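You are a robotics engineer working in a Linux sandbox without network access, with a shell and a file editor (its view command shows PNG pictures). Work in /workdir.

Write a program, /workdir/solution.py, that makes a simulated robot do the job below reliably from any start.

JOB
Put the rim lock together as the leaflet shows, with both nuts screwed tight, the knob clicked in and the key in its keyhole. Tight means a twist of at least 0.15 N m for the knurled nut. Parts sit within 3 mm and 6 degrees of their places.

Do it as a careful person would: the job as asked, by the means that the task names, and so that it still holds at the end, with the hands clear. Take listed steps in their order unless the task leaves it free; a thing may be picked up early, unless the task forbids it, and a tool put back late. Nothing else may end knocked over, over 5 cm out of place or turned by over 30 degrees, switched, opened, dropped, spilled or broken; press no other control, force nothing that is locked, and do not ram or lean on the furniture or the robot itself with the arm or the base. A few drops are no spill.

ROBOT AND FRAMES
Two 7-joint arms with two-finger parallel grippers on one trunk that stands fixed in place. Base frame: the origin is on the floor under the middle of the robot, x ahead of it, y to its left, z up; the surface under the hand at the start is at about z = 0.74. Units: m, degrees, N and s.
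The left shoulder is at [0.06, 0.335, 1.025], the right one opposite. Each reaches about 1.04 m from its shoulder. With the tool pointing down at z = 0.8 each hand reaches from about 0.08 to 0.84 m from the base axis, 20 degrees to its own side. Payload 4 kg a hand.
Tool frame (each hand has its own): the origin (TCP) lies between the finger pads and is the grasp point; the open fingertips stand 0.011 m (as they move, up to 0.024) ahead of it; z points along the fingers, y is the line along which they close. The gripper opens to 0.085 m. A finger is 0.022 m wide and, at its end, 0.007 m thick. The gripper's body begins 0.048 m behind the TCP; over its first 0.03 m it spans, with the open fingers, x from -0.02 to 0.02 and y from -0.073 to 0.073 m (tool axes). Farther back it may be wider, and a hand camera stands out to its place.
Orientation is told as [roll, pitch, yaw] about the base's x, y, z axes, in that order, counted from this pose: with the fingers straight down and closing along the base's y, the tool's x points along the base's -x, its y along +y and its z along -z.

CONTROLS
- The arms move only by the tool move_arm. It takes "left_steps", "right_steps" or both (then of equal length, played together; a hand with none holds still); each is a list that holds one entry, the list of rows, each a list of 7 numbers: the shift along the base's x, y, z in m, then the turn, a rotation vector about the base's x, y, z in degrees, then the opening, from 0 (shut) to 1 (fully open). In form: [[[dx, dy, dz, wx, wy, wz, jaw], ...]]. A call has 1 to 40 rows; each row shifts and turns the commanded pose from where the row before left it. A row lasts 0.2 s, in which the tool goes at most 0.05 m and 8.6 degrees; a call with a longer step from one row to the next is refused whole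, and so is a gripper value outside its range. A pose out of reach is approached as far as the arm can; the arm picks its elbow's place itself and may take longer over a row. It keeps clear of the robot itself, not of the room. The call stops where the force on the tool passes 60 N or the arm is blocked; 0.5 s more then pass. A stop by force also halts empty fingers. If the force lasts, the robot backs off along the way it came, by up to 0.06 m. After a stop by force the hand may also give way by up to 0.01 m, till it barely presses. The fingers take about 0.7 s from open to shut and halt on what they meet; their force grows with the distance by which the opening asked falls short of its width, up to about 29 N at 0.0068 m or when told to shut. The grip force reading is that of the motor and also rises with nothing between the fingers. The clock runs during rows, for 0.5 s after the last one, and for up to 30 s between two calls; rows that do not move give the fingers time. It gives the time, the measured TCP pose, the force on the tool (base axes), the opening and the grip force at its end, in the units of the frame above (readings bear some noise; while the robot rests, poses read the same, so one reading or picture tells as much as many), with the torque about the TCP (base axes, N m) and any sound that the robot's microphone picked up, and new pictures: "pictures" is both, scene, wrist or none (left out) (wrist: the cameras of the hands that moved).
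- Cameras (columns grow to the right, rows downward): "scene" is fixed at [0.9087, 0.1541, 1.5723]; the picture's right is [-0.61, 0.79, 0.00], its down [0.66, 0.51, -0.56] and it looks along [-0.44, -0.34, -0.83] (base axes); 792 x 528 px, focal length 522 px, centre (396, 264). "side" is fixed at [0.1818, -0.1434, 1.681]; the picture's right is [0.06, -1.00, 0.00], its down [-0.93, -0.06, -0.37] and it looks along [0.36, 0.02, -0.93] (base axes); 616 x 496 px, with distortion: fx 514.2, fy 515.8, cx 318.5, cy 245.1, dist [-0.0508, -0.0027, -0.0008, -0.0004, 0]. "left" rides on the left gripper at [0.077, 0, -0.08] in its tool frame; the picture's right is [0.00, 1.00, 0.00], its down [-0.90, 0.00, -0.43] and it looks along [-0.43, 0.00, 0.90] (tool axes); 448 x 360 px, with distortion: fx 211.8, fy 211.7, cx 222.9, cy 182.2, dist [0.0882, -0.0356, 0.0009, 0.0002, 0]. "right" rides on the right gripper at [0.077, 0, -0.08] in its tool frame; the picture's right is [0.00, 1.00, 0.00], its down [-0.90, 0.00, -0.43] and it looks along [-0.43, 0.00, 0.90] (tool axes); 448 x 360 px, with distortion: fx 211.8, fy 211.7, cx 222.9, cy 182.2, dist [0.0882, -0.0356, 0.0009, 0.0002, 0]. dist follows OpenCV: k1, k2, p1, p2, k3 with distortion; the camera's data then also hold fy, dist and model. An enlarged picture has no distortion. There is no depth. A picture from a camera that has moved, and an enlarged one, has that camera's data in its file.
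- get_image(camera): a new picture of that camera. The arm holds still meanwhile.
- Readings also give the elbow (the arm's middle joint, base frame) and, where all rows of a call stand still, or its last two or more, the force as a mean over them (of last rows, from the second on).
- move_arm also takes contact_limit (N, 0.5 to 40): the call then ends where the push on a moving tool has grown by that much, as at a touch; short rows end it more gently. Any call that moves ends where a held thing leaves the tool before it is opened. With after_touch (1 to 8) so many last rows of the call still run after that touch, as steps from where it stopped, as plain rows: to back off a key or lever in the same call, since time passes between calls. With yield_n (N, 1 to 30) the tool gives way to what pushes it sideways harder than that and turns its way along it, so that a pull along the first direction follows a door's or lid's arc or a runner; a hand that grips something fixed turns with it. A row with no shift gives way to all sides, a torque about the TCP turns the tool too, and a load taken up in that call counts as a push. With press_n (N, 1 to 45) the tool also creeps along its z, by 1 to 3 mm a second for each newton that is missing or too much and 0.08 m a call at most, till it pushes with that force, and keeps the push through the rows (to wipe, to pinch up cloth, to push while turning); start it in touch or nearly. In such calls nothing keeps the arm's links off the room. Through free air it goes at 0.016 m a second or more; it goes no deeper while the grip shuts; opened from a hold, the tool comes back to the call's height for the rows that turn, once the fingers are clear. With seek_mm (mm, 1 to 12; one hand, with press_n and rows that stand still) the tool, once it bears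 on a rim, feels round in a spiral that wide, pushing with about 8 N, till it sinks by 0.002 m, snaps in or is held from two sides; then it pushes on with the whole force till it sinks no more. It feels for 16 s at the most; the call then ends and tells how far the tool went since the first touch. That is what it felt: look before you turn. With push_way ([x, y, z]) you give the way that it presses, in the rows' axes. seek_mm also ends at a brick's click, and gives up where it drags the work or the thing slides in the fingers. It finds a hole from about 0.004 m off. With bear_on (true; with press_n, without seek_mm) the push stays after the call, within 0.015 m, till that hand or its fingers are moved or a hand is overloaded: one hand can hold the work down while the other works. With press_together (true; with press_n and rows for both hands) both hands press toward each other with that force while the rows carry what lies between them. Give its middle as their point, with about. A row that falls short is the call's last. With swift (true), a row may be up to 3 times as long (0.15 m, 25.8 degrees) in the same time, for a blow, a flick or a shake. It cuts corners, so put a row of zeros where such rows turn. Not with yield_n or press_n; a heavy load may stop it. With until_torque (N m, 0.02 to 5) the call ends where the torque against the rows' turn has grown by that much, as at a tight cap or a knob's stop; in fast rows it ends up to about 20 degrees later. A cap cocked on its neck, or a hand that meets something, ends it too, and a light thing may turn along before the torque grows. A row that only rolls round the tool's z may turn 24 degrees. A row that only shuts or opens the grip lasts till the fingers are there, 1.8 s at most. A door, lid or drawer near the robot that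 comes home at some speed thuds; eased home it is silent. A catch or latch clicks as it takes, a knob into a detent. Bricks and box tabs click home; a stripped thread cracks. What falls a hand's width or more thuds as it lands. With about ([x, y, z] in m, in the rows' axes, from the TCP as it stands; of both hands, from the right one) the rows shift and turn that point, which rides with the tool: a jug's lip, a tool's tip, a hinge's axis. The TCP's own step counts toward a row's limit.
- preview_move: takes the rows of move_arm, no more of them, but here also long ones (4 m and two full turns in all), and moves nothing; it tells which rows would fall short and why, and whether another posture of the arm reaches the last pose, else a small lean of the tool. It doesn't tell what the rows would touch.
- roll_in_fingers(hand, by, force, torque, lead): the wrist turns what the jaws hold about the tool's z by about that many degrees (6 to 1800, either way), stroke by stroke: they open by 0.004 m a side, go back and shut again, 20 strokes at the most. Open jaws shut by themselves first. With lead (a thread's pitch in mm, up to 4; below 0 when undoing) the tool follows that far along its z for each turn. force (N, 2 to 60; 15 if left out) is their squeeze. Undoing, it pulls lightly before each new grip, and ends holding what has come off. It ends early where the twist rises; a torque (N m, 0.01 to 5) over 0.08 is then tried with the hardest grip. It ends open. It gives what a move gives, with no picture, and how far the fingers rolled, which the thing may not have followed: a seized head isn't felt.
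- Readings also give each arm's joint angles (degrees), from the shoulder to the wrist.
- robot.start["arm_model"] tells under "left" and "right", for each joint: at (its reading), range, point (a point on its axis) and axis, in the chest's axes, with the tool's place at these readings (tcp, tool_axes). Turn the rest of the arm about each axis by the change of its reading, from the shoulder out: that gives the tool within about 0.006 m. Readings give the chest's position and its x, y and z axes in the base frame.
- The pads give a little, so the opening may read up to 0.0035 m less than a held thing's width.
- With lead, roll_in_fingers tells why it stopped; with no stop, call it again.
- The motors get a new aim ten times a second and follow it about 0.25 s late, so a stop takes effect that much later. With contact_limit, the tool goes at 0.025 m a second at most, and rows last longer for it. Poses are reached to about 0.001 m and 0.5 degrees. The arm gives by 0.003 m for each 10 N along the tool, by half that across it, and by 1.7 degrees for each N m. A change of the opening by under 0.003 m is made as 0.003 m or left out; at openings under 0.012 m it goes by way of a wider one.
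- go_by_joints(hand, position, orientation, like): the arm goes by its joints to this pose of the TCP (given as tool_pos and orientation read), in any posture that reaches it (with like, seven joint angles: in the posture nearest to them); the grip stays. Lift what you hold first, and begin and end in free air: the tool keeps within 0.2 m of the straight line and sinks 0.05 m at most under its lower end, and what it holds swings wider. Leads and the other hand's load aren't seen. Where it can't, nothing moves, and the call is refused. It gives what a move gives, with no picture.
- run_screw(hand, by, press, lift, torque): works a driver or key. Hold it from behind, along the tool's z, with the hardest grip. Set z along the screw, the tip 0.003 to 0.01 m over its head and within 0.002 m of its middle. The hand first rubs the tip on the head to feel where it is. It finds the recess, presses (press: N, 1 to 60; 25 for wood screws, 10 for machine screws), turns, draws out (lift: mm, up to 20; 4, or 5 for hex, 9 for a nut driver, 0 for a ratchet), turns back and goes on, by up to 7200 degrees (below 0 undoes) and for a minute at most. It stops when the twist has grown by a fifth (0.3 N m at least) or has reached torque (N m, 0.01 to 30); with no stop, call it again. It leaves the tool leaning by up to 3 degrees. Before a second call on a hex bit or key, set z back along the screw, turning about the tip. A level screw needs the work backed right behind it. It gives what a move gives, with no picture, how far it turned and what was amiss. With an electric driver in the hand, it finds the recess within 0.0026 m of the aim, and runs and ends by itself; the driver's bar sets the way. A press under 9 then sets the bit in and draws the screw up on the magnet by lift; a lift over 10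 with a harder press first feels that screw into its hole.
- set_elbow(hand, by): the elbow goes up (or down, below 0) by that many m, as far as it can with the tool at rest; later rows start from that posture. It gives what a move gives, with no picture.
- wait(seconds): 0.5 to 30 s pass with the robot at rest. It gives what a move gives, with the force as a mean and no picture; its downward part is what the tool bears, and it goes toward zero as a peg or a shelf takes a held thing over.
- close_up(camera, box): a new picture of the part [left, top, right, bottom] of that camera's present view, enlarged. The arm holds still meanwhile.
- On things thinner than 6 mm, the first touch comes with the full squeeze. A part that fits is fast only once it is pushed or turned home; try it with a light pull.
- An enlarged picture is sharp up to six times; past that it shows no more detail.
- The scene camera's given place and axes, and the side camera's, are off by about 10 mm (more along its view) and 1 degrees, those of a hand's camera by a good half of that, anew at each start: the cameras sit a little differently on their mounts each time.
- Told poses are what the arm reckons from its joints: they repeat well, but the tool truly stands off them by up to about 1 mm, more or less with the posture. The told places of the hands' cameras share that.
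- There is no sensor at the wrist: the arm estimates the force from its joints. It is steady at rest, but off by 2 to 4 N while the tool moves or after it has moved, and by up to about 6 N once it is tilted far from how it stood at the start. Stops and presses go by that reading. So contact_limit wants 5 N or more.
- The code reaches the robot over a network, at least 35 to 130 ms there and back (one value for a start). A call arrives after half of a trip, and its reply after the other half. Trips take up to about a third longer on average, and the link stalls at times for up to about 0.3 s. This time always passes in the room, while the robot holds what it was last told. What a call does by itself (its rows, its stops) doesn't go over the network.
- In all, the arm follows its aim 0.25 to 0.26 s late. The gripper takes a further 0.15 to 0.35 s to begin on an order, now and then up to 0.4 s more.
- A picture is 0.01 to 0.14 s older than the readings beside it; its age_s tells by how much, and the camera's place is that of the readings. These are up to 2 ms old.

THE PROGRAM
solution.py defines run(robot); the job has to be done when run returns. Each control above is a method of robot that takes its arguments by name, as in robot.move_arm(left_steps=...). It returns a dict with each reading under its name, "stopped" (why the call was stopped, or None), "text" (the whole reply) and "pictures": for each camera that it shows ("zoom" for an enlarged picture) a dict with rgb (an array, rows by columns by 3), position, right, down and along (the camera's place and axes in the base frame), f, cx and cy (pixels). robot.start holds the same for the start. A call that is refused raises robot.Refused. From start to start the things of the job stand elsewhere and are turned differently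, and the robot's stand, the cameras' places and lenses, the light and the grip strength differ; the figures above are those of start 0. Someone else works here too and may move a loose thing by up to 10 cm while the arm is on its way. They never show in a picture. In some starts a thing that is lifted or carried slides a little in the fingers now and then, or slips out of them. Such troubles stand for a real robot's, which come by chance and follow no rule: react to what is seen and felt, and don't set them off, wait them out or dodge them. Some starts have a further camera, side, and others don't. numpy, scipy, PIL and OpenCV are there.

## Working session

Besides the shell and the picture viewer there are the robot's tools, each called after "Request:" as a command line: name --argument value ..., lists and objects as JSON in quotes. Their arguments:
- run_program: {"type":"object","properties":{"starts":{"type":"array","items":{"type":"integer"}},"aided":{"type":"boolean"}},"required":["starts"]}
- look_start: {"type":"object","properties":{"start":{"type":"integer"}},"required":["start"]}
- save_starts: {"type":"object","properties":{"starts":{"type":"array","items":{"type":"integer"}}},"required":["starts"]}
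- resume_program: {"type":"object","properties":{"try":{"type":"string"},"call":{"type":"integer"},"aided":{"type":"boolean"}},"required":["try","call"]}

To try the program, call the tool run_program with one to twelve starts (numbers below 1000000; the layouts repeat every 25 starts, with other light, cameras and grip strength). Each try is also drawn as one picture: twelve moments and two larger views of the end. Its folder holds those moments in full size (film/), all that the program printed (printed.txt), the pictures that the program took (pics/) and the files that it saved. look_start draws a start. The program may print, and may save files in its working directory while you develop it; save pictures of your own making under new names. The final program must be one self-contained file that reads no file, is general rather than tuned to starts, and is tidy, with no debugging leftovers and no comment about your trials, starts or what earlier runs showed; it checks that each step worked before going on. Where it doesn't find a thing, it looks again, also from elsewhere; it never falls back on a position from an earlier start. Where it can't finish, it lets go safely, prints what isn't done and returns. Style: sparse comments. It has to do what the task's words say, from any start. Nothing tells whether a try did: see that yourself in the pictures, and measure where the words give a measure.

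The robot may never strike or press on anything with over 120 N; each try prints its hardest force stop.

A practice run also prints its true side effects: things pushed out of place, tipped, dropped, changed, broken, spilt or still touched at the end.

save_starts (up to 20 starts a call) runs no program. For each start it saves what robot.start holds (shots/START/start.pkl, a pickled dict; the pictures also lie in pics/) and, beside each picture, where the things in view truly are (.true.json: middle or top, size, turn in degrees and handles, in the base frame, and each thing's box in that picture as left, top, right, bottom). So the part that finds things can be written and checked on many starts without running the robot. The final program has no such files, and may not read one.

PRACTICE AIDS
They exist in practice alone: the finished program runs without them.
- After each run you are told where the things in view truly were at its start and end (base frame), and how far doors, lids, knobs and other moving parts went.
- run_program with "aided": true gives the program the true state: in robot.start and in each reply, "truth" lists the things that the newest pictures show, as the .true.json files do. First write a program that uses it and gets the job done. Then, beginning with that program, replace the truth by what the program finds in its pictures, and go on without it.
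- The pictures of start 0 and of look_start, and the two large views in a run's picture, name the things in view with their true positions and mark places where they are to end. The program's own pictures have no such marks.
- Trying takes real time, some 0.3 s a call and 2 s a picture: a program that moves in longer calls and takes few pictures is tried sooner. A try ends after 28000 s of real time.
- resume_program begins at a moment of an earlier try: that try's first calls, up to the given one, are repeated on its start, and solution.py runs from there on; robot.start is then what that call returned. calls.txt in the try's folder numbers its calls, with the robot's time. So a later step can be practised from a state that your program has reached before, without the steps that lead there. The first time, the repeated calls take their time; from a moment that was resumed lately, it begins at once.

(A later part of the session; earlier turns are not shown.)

Request:
run_program --starts '[12,13,14,15,16,17,18,19]'

```text
start 12: the program ran to its end; ended at 1148 s after 634 calls; force stops 0; side effects: none; picture: runs/032_start12/film.png
truly, at the start (base frame, m): latch bolt middle [0.721, -0.078, 0.747], turned 77.0 degrees; latch spring middle [0.503, -0.055, 0.745], turned 159.0 degrees; follower middle [0.726, 0.033, 0.75], turned 173.0 degrees; dead bolt middle [0.447, 0.047, 0.747], turned 178.0 degrees; brass lever middle [0.569, 0.201, 0.759], turned -90.0 degrees; blued lever middle [0.607, 0.201, 0.759], turned -90.0 degrees; lock cover middle [0.445, 0.161, 0.747], turned 148.0 degrees; door key middle [0.633, -0.183, 0.784], turned -90.0 degrees; knurled nut middle [0.48, -0.201, 0.746], turned -124.0 degrees; knurled nut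 middle [0.535, -0.141, 0.748], turned 76.0 degrees; door knob middle [0.421, -0.08, 0.755], turned -116.0 degrees; oak peg middle [0.47, 0.333, 0.767], turned -90.0 degrees; oak peg middle [0.47, 0.371, 0.767], turned -90.0 degrees; door board middle [0.562, 0.37, 0.781], turned -90.0 degrees; oak peg middle [0.47, 0.409, 0.767], turned -90.0 degrees; door board middle [0.602, 0.37, 0.781], turned -90.0 degrees
truly, at the end (base frame, m): latch bolt middle [0.633, -0.014, 0.762], turned -90.0 degrees; latch spring middle [0.633, 0.065, 0.76], turned 90.0 degrees; follower middle [0.614, 0.035, 0.762], turned -90.0 degrees; dead bolt middle [0.583, -0.023, 0.762], turned -90.0 degrees; brass lever middle [0.583, -0.003, 0.762], turned -90.0 degrees; blued lever middle [0.583, -0.003, 0.766], turned -90.0 degrees; lock cover middle [0.607, 0.01, 0.783], turned -90.0 degrees; door key middle [0.606, -0.005, 0.788], turned -89.0 degrees; knurled nut middle [0.573, 0.068, 0.784], turned -106.0 degrees; knurled nut middle [0.609, -0.048, 0.784], turned 80.0 degrees; door knob middle [0.609, 0.034, 0.796], turned -90.0 degrees; door stile middle [0.427, 0.69, 0.76], turned -90.0 degrees; oak peg middle [0.47, 0.409, 0.767], turned -90.0 degrees; door stile middle [0.487, 0.69, 0.76], turned -90.0 degrees; oak peg middle [0.47, 0.371, 0.767], turned -90.0 degrees; setting plate middle [0.544, -0.65, 0.761], turned -90.0 degrees
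The lock is assembled.

start 13: the program ran to its end; ended at 1229 s after 671 calls; force stops 0; side effects: none; picture: runs/032_start13/film.png
truly, at the start (base frame, m): latch bolt middle [0.509, -0.061, 0.747], turned 89.0 degrees; latch spring middle [0.388, -0.013, 0.745], turned 88.0 degrees; follower middle [0.715, 0.062, 0.75], turned 62.0 degrees; dead bolt middle [0.487, -0.198, 0.747], turned 179.0 degrees; brass lever middle [0.57, 0.2, 0.759], turned -90.0 degrees; blued lever middle [0.608, 0.2, 0.759], turned -90.0 degrees; lock cover middle [0.447, 0.119, 0.747], turned 9.0 degrees; door key middle [0.633, -0.184, 0.784], turned -90.0 degrees; knurled nut middle [0.726, -0.157, 0.746], turned 171.0 degrees; knurled nut middle [0.444, -0.059, 0.746], turned -128.0 degrees; door knob middle [0.719, -0.08, 0.755], turned 176.0 degrees; oak peg middle [0.47, 0.333, 0.767], turned -90.0 degrees; oak peg middle [0.47, 0.371, 0.767], turned -90.0 degrees; door board middle [0.562, 0.37, 0.781], turned -90.0 degrees; oak peg middle [0.47, 0.409, 0.767], turned -90.0 degrees; door board middle [0.602, 0.37, 0.781], turned -90.0 degrees
truly, at the end (base frame, m): latch bolt middle [0.632, -0.014, 0.762], turned -90.0 degrees; latch spring middle [0.634, 0.065, 0.76], turned 90.0 degrees; follower middle [0.614, 0.034, 0.762], turned -90.0 degrees; dead bolt middle [0.583, -0.023, 0.762], turned -90.0 degrees; brass lever middle [0.584, -0.003, 0.762], turned -90.0 degrees; blued lever middle [0.584, -0.003, 0.766], turned -90.0 degrees; lock cover middle [0.607, 0.01, 0.783], turned -90.0 degrees; door key middle [0.606, -0.006, 0.788], turned -90.0 degrees; knurled nut middle [0.609, -0.048, 0.784], turned 161.0 degrees; knurled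 nut middle [0.573, 0.068, 0.784], turned -152.0 degrees; door knob middle [0.609, 0.034, 0.796], turned -90.0 degrees; door stile middle [0.427, 0.69, 0.76], turned -90.0 degrees; oak peg middle [0.47, 0.409, 0.767], turned -90.0 degrees; door stile middle [0.487, 0.69, 0.76], turned -90.0 degrees; oak peg middle [0.47, 0.371, 0.767], turned -90.0 degrees; setting plate middle [0.544, -0.65, 0.761], turned -90.0 degrees
The lock is assembled.

start 14: the program ran to its end; ended at 1253 s after 701 calls; force stops 0; side effects: none; picture: runs/032_start14/film.png
truly, at the start (base frame, m): latch bolt middle [0.42, -0.08, 0.747], turned -100.0 degrees; latch spring middle [0.761, 0.243, 0.745], turned -123.0 degrees; follower middle [0.547, 0.002, 0.75], turned -3.0 degrees; dead bolt middle [0.49, -0.018, 0.747], turned -104.0 degrees; brass lever middle [0.619, 0.251, 0.759], turned -90.0 degrees; blued lever middle [0.657, 0.251, 0.759], turned -90.0 degrees; lock cover middle [0.506, 0.113, 0.747], turned 167.0 degrees; door key middle [0.683, -0.133, 0.784], turned -90.0 degrees; knurled nut middle [0.529, -0.128, 0.746], turned -16.0 degrees; knurled nut middle [0.764, 0.121, 0.746], turned 155.0 degrees; door knob middle [0.689, -0.024, 0.764], turned 74.0 degrees; oak peg middle [0.52, 0.383, 0.767], turned -90.0 degrees; oak peg middle [0.52, 0.421, 0.767], turned -90.0 degrees; door board middle [0.612, 0.42, 0.781], turned -90.0 degrees; oak peg middle [0.52, 0.459, 0.767], turned -90.0 degrees; door board middle [0.652, 0.42, 0.781], turned -90.0 degrees
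truly, at the end (base frame, m): latch bolt middle [0.682, 0.037, 0.762], turned -90.0 degrees; latch spring middle [0.684, 0.116, 0.76], turned -90.0 degrees; follower middle [0.663, 0.084, 0.762], turned -90.0 degrees; dead bolt middle [0.633, 0.027, 0.762], turned -90.0 degrees; brass lever middle [0.633, 0.047, 0.762], turned -90.0 degrees; blued lever middle [0.633, 0.047, 0.766], turned -90.0 degrees; lock cover middle [0.657, 0.06, 0.783], turned -90.0 degrees; door key middle [0.656, 0.044, 0.788], turned -90.0 degrees; knurled nut middle [0.623, 0.118, 0.784], turned -28.0 degrees; knurled nut middle [0.659, 0.002, 0.784], turned 59.0 degrees; door knob middle [0.659, 0.084, 0.796], turned 90.0 degrees; oak peg middle [0.52, 0.459, 0.767], turned -90.0 degrees; oak peg middle [0.52, 0.421, 0.767], turned -90.0 degrees; oak peg middle [0.52, 0.383, 0.767], turned -90.0 degrees; door stile middle [0.477, 0.74, 0.76], turned -90.0 degrees; setting plate middle [0.594, -0.6, 0.761], turned -90.0 degrees
The lock is assembled.

start 15: the program ran to its end; ended at 111 s after 68 calls; force stops 0; side effects: none; picture: runs/032_start15/film.png
truly, at the start (base frame, m): latch bolt middle [0.459, -0.171, 0.747], turned -100.0 degrees; latch spring middle [0.377, 0.154, 0.745], turned -30.0 degrees; follower middle [0.566, 0.017, 0.748], turned -10.0 degrees; dead bolt middle [0.335, -0.183, 0.747], turned -102.0 degrees; brass lever middle [0.519, 0.101, 0.759], turned -90.0 degrees; blued lever middle [0.557, 0.101, 0.759], turned -90.0 degrees; lock cover middle [0.406, 0.013, 0.747], turned 121.0 degrees; door key middle [0.583, -0.283, 0.784], turned -90.0 degrees; knurled nut middle [0.622, 0.017, 0.746], turned 118.0 degrees; knurled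 nut middle [0.409, -0.264, 0.746], turned -1.0 degrees; door knob middle [0.691, -0.084, 0.776], turned -172.0 degrees; oak peg middle [0.42, 0.233, 0.767], turned -90.0 degrees; door board middle [0.512, 0.27, 0.781], turned -90.0 degrees; oak peg middle [0.42, 0.271, 0.767], turned -90.0 degrees; door board middle [0.552, 0.27, 0.781], turned -90.0 degrees; oak peg middle [0.42, 0.309, 0.767], turned -90.0 degrees
truly, at the end (base frame, m): latch bolt middle [0.459, -0.171, 0.747], turned -100.0 degrees; latch spring middle [0.377, 0.154, 0.745], turned -30.0 degrees; follower middle [0.566, 0.017, 0.748], turned -10.0 degrees; dead bolt middle [0.335, -0.183, 0.747], turned -102.0 degrees; brass lever middle [0.519, 0.101, 0.759], turned -90.0 degrees; blued lever middle [0.557, 0.101, 0.759], turned -90.0 degrees; lock cover middle [0.406, 0.013, 0.747], turned 121.0 degrees; door key middle [0.583, -0.283, 0.784], turned -90.0 degrees; knurled nut middle [0.622, 0.017, 0.746], turned 118.0 degrees; knurled nut middle [0.409, -0.264, 0.746], turned -1.0 degrees; door knob middle [0.691, -0.084, 0.776], turned -172.0 degrees; door stile middle [0.377, 0.59, 0.76], turned -90.0 degrees; door stile middle [0.437, 0.59, 0.76], turned -90.0 degrees; oak peg middle [0.42, 0.309, 0.767], turned -90.0 degrees; oak peg middle [0.42, 0.271, 0.767], turned -90.0 degrees; door board middle [0.512, 0.27, 0.781], turned -90.0 degrees
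Giving up: the lock case could not be seen well enough.
Not in place: latch spring, latch bolt, follower, dead bolt, brass lever, blued lever, lock cover, knurled nut, knurled nut, door knob, door key.

start 16: the program ran to its end; ended at 1456 s after 797 calls; force stops 0; side effects: none; picture: runs/032_start16/film.png
truly, at the start (base frame, m): latch bolt middle [0.561, -0.051, 0.747], turned 90.0 degrees; latch spring middle [0.808, 0.011, 0.745], turned -61.0 degrees; follower middle [0.615, -0.193, 0.758], turned -178.0 degrees; dead bolt middle [0.768, -0.089, 0.747], turned 119.0 degrees; brass lever middle [0.619, 0.151, 0.759], turned -90.0 degrees; blued lever middle [0.657, 0.151, 0.759], turned -90.0 degrees; lock cover middle [0.488, 0.172, 0.747], turned -161.0 degrees; door key middle [0.683, -0.233, 0.784], turned -90.0 degrees; knurled nut middle [0.791, -0.179, 0.746], turned 142.0 degrees; knurled nut middle [0.47, -0.242, 0.746], turned -12.0 degrees; door knob middle [0.474, -0.124, 0.755], turned -88.0 degrees; oak peg middle [0.52, 0.283, 0.767], turned -90.0 degrees; oak peg middle [0.52, 0.321, 0.767], turned -90.0 degrees; door board middle [0.612, 0.32, 0.781], turned -90.0 degrees; oak peg middle [0.52, 0.359, 0.767], turned -90.0 degrees; door board middle [0.652, 0.32, 0.781], turned -90.0 degrees
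truly, at the end (base frame, m): latch bolt middle [0.682, -0.063, 0.762], turned -91.0 degrees; latch spring middle [0.684, 0.016, 0.76], turned -90.0 degrees; follower middle [0.664, -0.015, 0.762], turned -89.0 degrees; dead bolt middle [0.633, -0.073, 0.762], turned -90.0 degrees; brass lever middle [0.634, -0.053, 0.762], turned -90.0 degrees; blued lever middle [0.633, -0.053, 0.766], turned -90.0 degrees; lock cover middle [0.656, -0.039, 0.783], turned -90.0 degrees; door key middle [0.656, -0.055, 0.788], turned -90.0 degrees; knurled nut middle [0.659, -0.098, 0.784], turned 55.0 degrees; knurled nut middle [0.623, 0.018, 0.784], turned -29.0 degrees; door knob middle [0.659, -0.016, 0.796], turned -89.0 degrees; door stile middle [0.477, 0.64, 0.76], turned -90.0 degrees; door stile middle [0.537, 0.64, 0.76], turned -90.0 degrees; oak peg middle [0.52, 0.359, 0.767], turned -90.0 degrees; oak peg middle [0.52, 0.321, 0.767], turned -90.0 degrees; setting plate middle [0.594, -0.7, 0.761], turned -90.0 degrees
Trying again: the latch bolt was not gripped.
Trying again: the dead bolt has turned in the fingers.
Trying again: the dead bolt slipped out of the fingers.
The lock is assembled.

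start 17: the program ran to its end; ended at 1263 s after 706 calls; force stops 0; side effects: none; picture: runs/032_start17/film.png
truly, at the start (base frame, m): latch bolt middle [0.502, 0.056, 0.747], turned -84.0 degrees; latch spring middle [0.734, 0.159, 0.745], turned -50.0 degrees; follower middle [0.727, 0.284, 0.75], turned -112.0 degrees; dead bolt middle [0.463, -0.154, 0.747], turned 3.0 degrees; brass lever middle [0.569, 0.251, 0.759], turned -90.0 degrees; blued lever middle [0.607, 0.251, 0.759], turned -90.0 degrees; lock cover middle [0.445, 0.262, 0.747], turned -5.0 degrees; door key middle [0.633, -0.133, 0.784], turned -90.0 degrees; knurled nut middle [0.452, 0.051, 0.746], turned -155.0 degrees; knurled nut middle [0.684, -0.056, 0.746], turned 9.0 degrees; door knob middle [0.417, 0.119, 0.755], turned 173.0 degrees; oak peg middle [0.47, 0.421, 0.767], turned -90.0 degrees; oak peg middle [0.47, 0.383, 0.767], turned -90.0 degrees; oak peg middle [0.47, 0.459, 0.767], turned -90.0 degrees; door board middle [0.562, 0.42, 0.781], turned -90.0 degrees; door board middle [0.602, 0.42, 0.781], turned -90.0 degrees
truly, at the end (base frame, m): latch bolt middle [0.632, 0.036, 0.762], turned -90.0 degrees; latch spring middle [0.634, 0.116, 0.76], turned -91.0 degrees; follower middle [0.614, 0.084, 0.762], turned -88.0 degrees; dead bolt middle [0.583, 0.028, 0.762], turned -90.0 degrees; brass lever middle [0.584, 0.046, 0.762], turned -90.0 degrees; blued lever middle [0.583, 0.047, 0.766], turned -90.0 degrees; lock cover middle [0.607, 0.06, 0.783], turned -90.0 degrees; door key middle [0.607, 0.044, 0.788], turned -92.0 degrees; knurled nut middle [0.573, 0.118, 0.784], turned -135.0 degrees; knurled nut middle [0.609, 0.002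, 0.784], turned -16.0 degrees; door knob middle [0.609, 0.084, 0.796], turned -88.0 degrees; oak peg middle [0.47, 0.459, 0.767], turned -90.0 degrees; oak peg middle [0.47, 0.421, 0.767], turned -90.0 degrees; oak peg middle [0.47, 0.383, 0.767], turned -90.0 degrees; door stile middle [0.427, 0.74, 0.76], turned -90.0 degrees; setting plate middle [0.544, -0.6, 0.761], turned -90.0 degrees
The lock is assembled.

start 18: the program ran to its end; ended at 1436 s after 831 calls; force stops 0; side effects: none; picture: runs/032_start18/film.png
truly, at the start (base frame, m): latch bolt middle [0.449, -0.167, 0.747], turned 68.0 degrees; latch spring middle [0.691, -0.087, 0.745], turned 10.0 degrees; follower middle [0.584, 0.104, 0.76], turned 39.0 degrees; dead bolt middle [0.337, -0.192, 0.747], turned 75.0 degrees; brass lever middle [0.519, 0.101, 0.759], turned -90.0 degrees; blued lever middle [0.557, 0.101, 0.759], turned -90.0 degrees; lock cover middle [0.381, 0.047, 0.747], turned 59.0 degrees; door key middle [0.583, -0.283, 0.784], turned -90.0 degrees; knurled nut middle [0.535, -0.313, 0.75], turned -111.0 degrees; knurled nut middle [0.685, -0.133, 0.746], turned -83.0 degrees; door knob middle [0.65, -0.29, 0.755], turned 91.0 degrees; oak peg middle [0.42, 0.233, 0.767], turned -90.0 degrees; door board middle [0.512, 0.27, 0.781], turned -90.0 degrees; oak peg middle [0.42, 0.271, 0.767], turned -90.0 degrees; door board middle [0.552, 0.27, 0.781], turned -90.0 degrees; oak peg middle [0.42, 0.309, 0.767], turned -90.0 degrees
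truly, at the end (base frame, m): latch bolt middle [0.582, -0.114, 0.762], turned -90.0 degrees; latch spring middle [0.583, -0.034, 0.76], turned 90.0 degrees; follower middle [0.564, -0.066, 0.762], turned -90.0 degrees; dead bolt middle [0.533, -0.123, 0.762], turned -90.0 degrees; brass lever middle [0.534, -0.104, 0.762], turned -90.0 degrees; blued lever middle [0.533, -0.103, 0.766], turned -90.0 degrees; lock cover middle [0.557, -0.09, 0.783], turned -90.0 degrees; door key middle [0.557, -0.106, 0.788], turned -90.0 degrees; knurled nut middle [0.559, -0.148, 0.784], turned -53.0 degrees; knurled nut middle [0.523, -0.032, 0.784], turned -105.0 degrees; door knob middle [0.559, -0.066, 0.796], turned 89.0 degrees; door stile middle [0.377, 0.59, 0.76], turned -90.0 degrees; door stile middle [0.437, 0.59, 0.76], turned -90.0 degrees; oak peg middle [0.42, 0.309, 0.767], turned -90.0 degrees; setting plate middle [0.494, -0.75, 0.761], turned -90.0 degrees; oak peg middle [0.42, 0.271, 0.767], turned -90.0 degrees
Trying again: the latch bolt was not gripped.
The lock is assembled.

start 19: the program ran to its end; ended at 1476 s after 749 calls; force stops 0; side effects: none; picture: runs/032_start19/film.png
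truly, at the start (base frame, m): latch bolt middle [0.415, -0.252, 0.747], turned -100.0 degrees; latch spring middle [0.388, -0.098, 0.745], turned 143.0 degrees; follower middle [0.344, -0.043, 0.75], turned -103.0 degrees; dead bolt middle [0.343, -0.18, 0.747], turned -74.0 degrees; brass lever middle [0.519, 0.101, 0.759], turned -90.0 degrees; blued lever middle [0.557, 0.101, 0.759], turned -90.0 degrees; lock cover middle [0.393, 0.109, 0.747], turned 90.0 degrees; door key middle [0.583, -0.283, 0.784], turned -90.0 degrees; knurled nut middle [0.46, -0.013, 0.746], turned 126.0 degrees; knurled nut middle [0.688, -0.03, 0.746], turned 88.0 degrees; door knob middle [0.676, -0.147, 0.755], turned 178.0 degrees; door board middle [0.512, 0.27, 0.781], turned -90.0 degrees; door board middle [0.552, 0.27, 0.781], turned -90.0 degrees; door board middle [0.592, 0.27, 0.781], turned -90.0 degrees; oak peg middle [0.42, 0.233, 0.767], turned -90.0 degrees; door board middle [0.632, 0.27, 0.781], turned -90.0 degrees
truly, at the end (base frame, m): latch bolt middle [0.582, -0.113, 0.762], turned -90.0 degrees; latch spring middle [0.585, -0.034, 0.76], turned 90.0 degrees; follower middle [0.564, -0.066, 0.762], turned -89.0 degrees; dead bolt middle [0.533, -0.122, 0.762], turned -90.0 degrees; brass lever middle [0.534, -0.104, 0.762], turned -90.0 degrees; blued lever middle [0.534, -0.103, 0.766], turned -90.0 degrees; lock cover middle [0.557, -0.09, 0.783], turned -90.0 degrees; door key middle [0.556, -0.106, 0.788], turned -92.0 degrees; knurled nut middle [0.559, -0.148, 0.784], turned 94.0 degrees; knurled nut middle [0.523, -0.032, 0.784], turned 73.0 degrees; door knob middle [0.559, -0.066, 0.796], turned 91.0 degrees; door stile middle [0.377, 0.59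, 0.76], turned -90.0 degrees; door stile middle [0.437, 0.59, 0.76], turned -90.0 degrees; oak peg middle [0.42, 0.309, 0.767], turned -90.0 degrees; setting plate middle [0.494, -0.75, 0.761], turned -90.0 degrees; oak peg middle [0.42, 0.271, 0.767], turned -90.0 degrees
Trying again: the latch spring slipped out of the fingers.
The lock is assembled.
```

View /workdir/runs/032_start15/film.png

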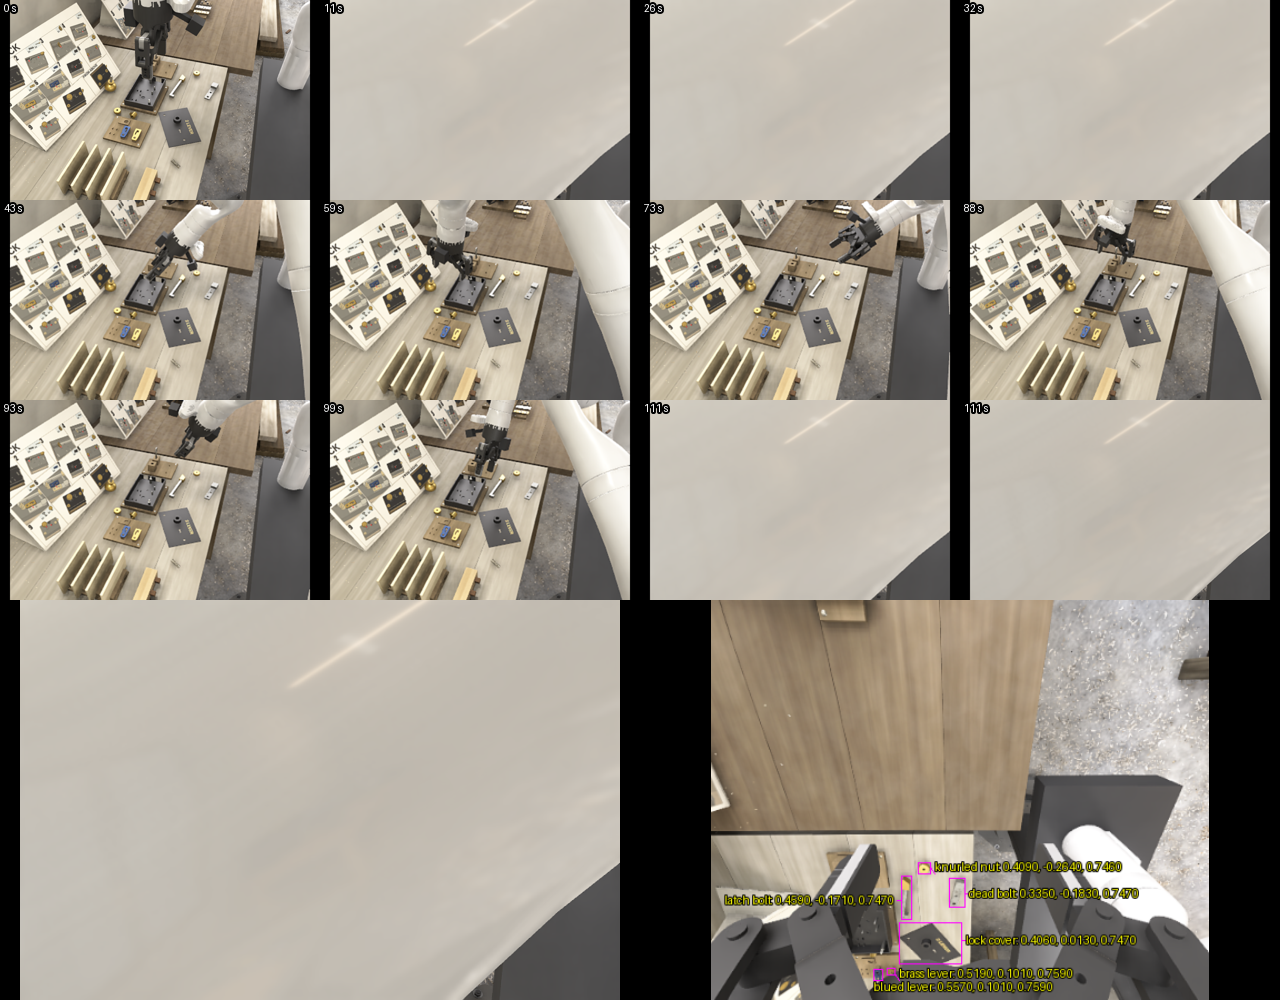

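```bash
cd /workdir && ls runs/032_start15 runs/032_start15/pics; cat runs/032_start15/calls.txt | cut -c1-220; grep -n "could not be seen well" -B45 -A10 src/i_bench.py src/k_job.py | cut -c1-170
```

```text
runs/032_start15:
calls.txt
film
film.png
pics
printed.txt
solution.py

runs/032_start15/pics:
000_left.json
000_left.png
000_right.json
000_right.png
000_scene.json
000_scene.png
000_side.json
000_side.png
008_zoom.json
008_zoom.png
009_zoom.json
009_zoom.png
010_zoom.json
010_zoom.png
011_zoom.json
011_zoom.png
016_zoom.json
016_zoom.png
017_zoom.json
017_zoom.png
021_zoom.json
021_zoom.png
022_zoom.json
022_zoom.png
023_zoom.json
023_zoom.png
024_zoom.json
024_zoom.png
030_zoom.json
030_zoom.png
031_zoom.json
031_zoom.png
037_zoom.json
037_zoom.png
038_zoom.json
038_zoom.png
039_zoom.json
039_zoom.png
040_zoom.json
040_zoom.png
046_zoom.json
046_zoom.png
047_zoom.json
047_zoom.png
048_zoom.json
048_zoom.png
049_zoom.json
049_zoom.png
054_zoom.json
054_zoom.png
055_zoom.json
055_zoom.png
056_zoom.json
056_zoom.png
057_zoom.json
057_zoom.png
061_zoom.json
061_zoom.png
062_zoom.json
062_zoom.png
063_zoom.json
063_zoom.png
064_zoom.json
064_zoom.png
068_zoom.json
068_zoom.png
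072_zoom.json
072_zoom.png
073_zoom.json
073_zoom.png
074_zoom.json
074_zoom.png
075_zoom.json
075_zoom.png
079_zoom.json
079_zoom.png
080_zoom.json
080_zoom.png
1 10.6 s go_by_joints
2 21.0 s go_by_joints
3 25.1 s go_by_joints
4 26.2 s wait
5 26.3 s close_up
6 26.3 s close_up
7 26.4 s close_up
8 26.5 s close_up
9 32.2 s go_by_joints
10 35.5 s go_by_joints
11 36.6 s wait
12 36.6 s close_up
13 36.7 s close_up
14 42.6 s go_by_joints
15 43.7 s wait
16 43.8 s close_up
17 43.9 s close_up
18 43.9 s close_up
19 44.0 s close_up
20 45.8 s move_arm
21 51.1 s go_by_joints
22 52.2 s move_arm
23 53.3 s wait
24 53.4 s close_up
25 53.5 s close_up
26 54.7 s move_arm
27 58.8 s go_by_joints
28 59.7 s move_arm
29 60.8 s wait
30 60.9 s close_up
31 60.9 s close_up
32 61.0 s close_up
33 61.1 s close_up
34 62.7 s move_arm
35 72.9 s go_by_joints
36 74.2 s move_arm
37 75.2 s wait
38 75.3 s close_up
39 75.4 s close_up
40 75.5 s close_up
41 75.5 s close_up
42 77.0 s move_arm
43 82.4 s go_by_joints
44 83.5 s wait
45 83.6 s close_up
46 83.7 s close_up
47 83.7 s close_up
48 83.8 s close_up
49 87.8 s go_by_joints
50 88.8 s wait
51 88.9 s close_up
52 89.0 s close_up
53 89.0 s close_up
54 89.1 s close_up
55 92.9 s go_by_joints
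56 94.0 s wait
57 94.0 s close_up
58 98.7 s go_by_joints
59 99.8 s wait
60 99.8 s close_up
61 99.9 s close_up
62 100.0 s close_up
63 100.0 s close_up
64 103.6 s go_by_joints
65 104.7 s wait
66 104.8 s close_up
67 104.8 s close_up
68 111.0 s go_by_joints
src/i_bench.py-60-        raise Trouble('there is no room to look')
src/i_bench.py-61-
src/i_bench.py-62-    def overlook(self, target, height, half, zoom):
src/i_bench.py-63-        """A view from above of the square around target."""
src/i_bench.py-64-        options = []
src/i_bench.py-65-        for arm in self.arms:
src/i_bench.py-66-            poses, costs, lines = arm.vantages(target, height, (0, 10, 20, 30, 40))
src/i_bench.py-67-            costs += np.degrees(np.arccos(np.minimum(-lines[:, 2], 1))) / 10
src/i_bench.py-68-            options += [(cost, arm, T) for cost, T in zip(costs, poses)]
src/i_bench.py-69-        return self.go_to_see(options).photo(target + ring(circle(0, 0, half), 0), zoom)
src/i_bench.py-70-
src/i_bench.py-71-    def find_case(self):
src/i_bench.py-72-        for x, y in (0.62, -0.04), (0.6, 0.2), (0.6, -0.28), (0.42, 0.1), (0.42, -0.15), (0.76, 0):
src/i_bench.py-73-            target = np.array([x, y, BENCH])
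src/i_bench.py-74-            view = self.overlook(target, 0.42, 0.22, 2.5)
src/i_bench.py-75-            matches = Chart([view], around(target, 0.25), 2 * MM).matches(
src/i_bench.py-76-                self.case_shape, np.eye(3), BENCH + np.array([-0.012, 0, 0.012]), 3, count=220)
src/i_bench.py-77-            T, score = likeliest(fit(self.case_shape, T @ at(yaw=yaw), [view], (3, 3, 5, 1, 1, 1.5))
src/i_bench.py-78-                                 for _, T in matches for yaw in (0, 180))
src/i_bench.py-79-            LOG('case',round(score,2),T[:3,3],heading(T))  # dev
src/i_bench.py-80-            if score > 0.48:
src/i_bench.py-81-                return T
src/i_bench.py-82-        raise Trouble('the lock case was not found')
src/i_bench.py-83-
src/i_bench.py-84-    def sightings(self, arm):
src/i_bench.py-85-        """The case's corners as this hand's camera sees them in unlike postures."""
src/i_bench.py-86-        model, seen, turns = self.case_shape, [], []
src/i_bench.py-87-        for distance, aside in ((0.34, 20), (0.21, -12), (0.34, -20), (0.21, 12), (0.3, 0)) * 2:
src/i_bench.py-88-            poses, costs, _ = arm.vantages(apply(self.case, model.centre), distance, (0, 15, 30, 42), aside)
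src/i_bench.py-89-            if turns:
src/i_bench.py-90-                costs -= 2 * np.min([(R.inv() * Rotation.from_matrix(poses[:, :3, :3])).magnitude()
src/i_bench.py-91-                                     + 2 * np.linalg.norm(poses[:, :3, 2] - R.as_matrix()[:, 2], axis=1)
src/i_bench.py-92-                                     for R in turns], 0)
src/i_bench.py-93-            self.go_to_see([(cost, arm, T) for cost, T in zip(costs, poses)])
src/i_bench.py-94-            turns.append(Rotation.from_matrix(arm.T[:3, :3]))
src/i_bench.py-95-            view = arm.photo(around(apply(self.case, model.corners), 8 * MM), 2.6)
src/i_bench.py-96-            (_, T), = Chart([view], around(self.case[:3, 3], 0.125), MM).matches(
src/i_bench.py-97-                model, np.eye(3), self.case[2, 3] + np.arange(-12, 13, 4) * MM, 1,
src/i_bench.py-98-                heading(self.case) + np.arange(-2, 3), 220)
src/i_bench.py-99-            T, score = fit(model, T, [view], (1.5, 1.5, 3, 0.8, 0.8, 0.7), rounds=4, most=500)
src/i_bench.py-100-            LOG(' cal',arm.side,round(score,2),T[:3,3]*1e3,round(heading(T),2),round(lean(T),2))  # dev
src/i_bench.py-101-            if score > 0.45:
src/i_bench.py-102-                seen.append((arm, view.tool, apply(inv(view.T) @ T, model.corners)))
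src/i_bench.py-103-            if len(seen) == 5:
src/i_bench.py-104-                return seen
src/i_bench.py:105:        raise Trouble('the lock case could not be seen well enough')
src/i_bench.py-106-
src/i_bench.py-107-    def calibrate(self):
src/i_bench.py-108-        """Finds where the cameras truly sit on the hands, and with that where the case is."""
src/i_bench.py-109-        seen = [s for arm in self.arms for s in self.sightings(arm)]
src/i_bench.py-110-
src/i_bench.py-111-        def misfit(x):
src/i_bench.py-112-            case, mounts = self.case @ twist(x[:6]), dict(zip(self.arms, x[6:].reshape(2, 6)))
src/i_bench.py-113-            errors = [(case[2, 3] - BENCH) / (0.5 * MM), case[2, :2] / 0.001]
src/i_bench.py-114-            errors += [m / [0.004, 0.004, 0.01, 0.01, 0.01, 0.01] for m in mounts.values()]
src/i_bench.py-115-            for arm, tool, points in seen:
```

```bash
cd /workdir && cat > tmp/mont.py <<'E'
import sys,glob,cv2,numpy as np
d=sys.argv[1]; fs=[f'runs/{d}/pics/{int(n):03d}_zoom.png' for n in sys.argv[2:]]
ims=[cv2.imread(f) for f in fs]
ims=[cv2.putText(cv2.resize(i,(400,int(400*i.shape[0]/i.shape[1])))[:330].copy(),f.split('/')[-1][:3],(5,20),0,0.7,(0,0,255),2) for i,f in zip(ims,fs)]
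ims=[np.pad(i,((0,330-i.shape[0]),(0,0),(0,0))) for i in ims]
while len(ims)%4: ims.append(ims[0]*0)
cv2.imwrite('tmp/a.png',np.vstack([np.hstack(ims[i:i+4]) for i in range(0,len(ims),4)]))
E
./py tmp/mont.py 032_start15 8 9 10 11 16 17 21 22 23 24 30 31 37 38 39 40; cat src/i_bench.py | sed -n 1,60p; cat dev.py | head -60
```

```text
# Looking at the bench.

LOWEST = 48 * MM
FLOORS = BENCH + np.array([0, 8, 15, 22, 30, 38]) * MM


class Bench:
    """What is known of the bench, and the arms that look at it."""

    def __init__(self, robot):
        self.arms = [Arm(robot, 'left'), Arm(robot, 'right')]
        self.parts = kit()
        self.spring, _, self.follower, *_, self.cover = self.parts[:7]
        self.nuts, (self.knob, self.key) = self.parts[7:9], self.parts[9:]
        self.case, self.case_shape, self.closed_shape = None, case_shape(), case_shape(closed=True)
        self.fixtures, self.blinds = [], []
        self.terrain = Terrain([], 0.93)

    def bodies(self, *but):
        return self.fixtures + [(p.shape, p.T) for p in self.parts if p not in but and p.T is not None]

    def loose(self, *but):
        return [p for p in self.parts if p not in but and p.T is not None and not p.placed]

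    def near(self, part, T):
        """The things that might hide some of the part in this pose."""
        centre, reach = apply(T, part.shape.centre), part.shape.radius + 0.07
        return [(model, P) for model, P in self.bodies(part)
                if np.linalg.norm(apply(P, model.centre) - centre) < model.radius + reach]

    def map(self, *but):
        self.terrain = Terrain(self.bodies(*but) + self.blinds, BENCH)

    def park(self, arm):
        if not arm.parked:
            self.swing(arm, arm.home)

    def travel(self, arm, T, load=np.zeros((0, 3))):
        self.park(self.arms[arm is self.arms[0]])
        return self.swing(arm, T, load)

    def swing(self, arm, T, load=np.zeros((0, 3))):
        """Up, across and down, no higher than it takes to clear everything; a load goes nearly straight."""
        points = np.concatenate([*hand_points(round(arm.width)), load])[::3]
        for level in np.arange(min(arm.aim[2, 3], T[2, 3]), 1.15, 0.008):
            a, b = (arm.raised(P, level - P[2, 3]) if level > P[2, 3] else P for P in (arm.aim, T))
            legs = arm.legs(a, b) if len(load) else [b]
            if all(self.terrain.airy(P, points, 12 * MM) and apply(P, points)[:, 2].min() > BENCH + LOWEST
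                   for ends in zip([a, *legs], legs) for P in arm.between(*ends)):
                break
        stopped = a is not arm.aim and arm.move(a)
        return stopped or next(filter(None, map(arm.swing_to, legs)), None) or (b is not T and arm.move(T))

    def go_to_see(self, options, gap=15 * MM):
        """Takes the cheapest of these (cost, arm, pose) that has room."""
        for _, arm, T in sorted(options, key=lambda o: o[0]):
            if self.terrain.airy(T, np.concatenate(hand_points(round(arm.width))), gap):
                self.travel(arm, T)
                return arm
        raise Trouble('there is no room to look')
import numpy as np, cv2, pickle, sys, glob, json
np.set_printoptions(precision=3,suppress=True,linewidth=160)
exec(open('/workdir/src/a_geom.py').read())
from tools import montage
def camT(p):
    return pose(p['position'],Rotation.from_matrix(np.array([p['right'],p['down'],p['along']]).T).as_matrix())
def ortho_grid(p,delta,frame,box,z,s=6,grid=5,gamma=1.0,axes=(0,1,2)):
    u0,u1,v0,v1=box
    U,V=np.meshgrid(np.arange(u0,u1,1/s),np.arange(v1,v0,-1/s))
    P=np.zeros(U.shape+(3,));P[...,axes[0]]=U;P[...,axes[1]]=V;P[...,axes[2]]=z
    c=apply(inv(camT(p)@delta)@frame,P*MM)
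    x=(p['f']*c[...,0]/c[...,2]+p['cx']).astype('f4');y=(p['f']*c[...,1]/c[...,2]+p['cy']).astype('f4')
    im=cv2.remap(p['rgb'],x,y,cv2.INTER_CUBIC)
    im=(255*(im/255.)**gamma).astype('u1');ov=im.copy()
    for u in range(int(np.ceil(u0/grid))*grid,int(u1),grid):
        cv2.line(ov,(int((u-u0)*s),0),(int((u-u0)*s),im.shape[0]),(255,0,0) if u%(2*grid)==0 else (0,160,255))
    for v in range(int(np.ceil(v0/grid))*grid,int(v1),grid):
        cv2.line(ov,(0,int((v1-v)*s)),(im.shape[1],int((v1-v)*s)),(255,0,0) if v%(2*grid)==0 else (0,160,255))
    im=cv2.addWeighted(im,0.7,ov,0.3,0)
    for u in range(int(np.ceil(u0/grid/2))*grid*2,int(u1),grid*2):cv2.putText(im,str(u),(int((u-u0)*s)-8,12),0,0.4,(255,0,0))
    for v in range(int(np.ceil(v0/grid/2))*grid*2,int(v1),grid*2):cv2.putText(im,str(v),(0,int((v1-v)*s)+4),0,0.4,(255,0,0))
    return im
import re
for f in sorted(glob.glob('/workdir/src/[b-y]_*.py')):exec(compile(open(f).read(),f,'exec'))
def draw(view,bodies,others=(),k=1,col=(255,0,0)):
    im=cv2.resize(view.rgb,None,fx=k,fy=k,interpolation=cv2.INTER_CUBIC).copy()
    for m,T in bodies:
        i=m.outline(apply(inv(T),view.eye));p=apply(T,m.points[i])
        p=p[view.inside(view.project(p)[0])]
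        if not len(p):continue
        p=p[in_sight([*bodies,*others],view.eye,p)]
        for u,v in np.rint((view.project(p)[0]+0.5)*k-0.5).astype(int):im[v,u]=col
    return im
class Param:
    def __init__(s,src):
        s.src=src;s.x=np.array([float(v) for v in re.findall(r'~(-?[\d.]+)',src)]);s.x0=s.x.copy()
    def text(s,x=None,fmt='%r'):
        it=iter(s.x if x is None else x)
        return re.sub(r'~(-?[\d.]+)',lambda m:fmt%float(next(it)),s.src)
    def model(s,x=None):
        g=dict(globals());exec(s.text(x,'(%r)'),g);return Model(g['S'])
def bundle(items,mount,iters=6,shape=True,jit=0.3,reach=2,free_mount=True,verbose=True,widths=None):
    """items: dict(P,T,views,prior,others,held). Joint shape, pose, mount and per-view jitter."""
    views=list({id(v):v for it in items for v in it['views']}.values());vi={id(v):i for i,v in enumerate(views)}
    for v in views:
        if not hasattr(v,'jit'):v.jit=np.zeros(3)
    for it in items:it.setdefault('tot',np.zeros(6))
    for k in range(iters):
        for v in views:v.T=pose(v.jit)@v.told@mount
        prior=[np.r_[[6e-3]*3,[0.012]*3]*(1 if free_mount else 1e-5),np.full(3*len(views),jit*MM)];bias=[untwist(mount)*free_mount,np.concatenate([v.jit for v in views])]
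        n=6+3*len(views)
        for it in items:
            it['o']=n;n+=6+len(it['P'].x)
            prior+=[np.array(it['prior'])*np.repeat([MM,np.pi/180],3),np.full(len(it['P'].x),1.5 if shape else 1e-5)];bias+=[it['tot'],(it['P'].x-it['P'].x0)*shape]
        TR=[];JS=[];own=[]
        for it in items:
            P=it['P'];m=it['m']=P.model();dE=[]
            if shape:
              for j in range(len(P.x)):
                x=P.x.copy();x[j]+=0.01;dE.append((P.model(x).edges[:,:2]-m.edges[:,:2])/0.01)
```

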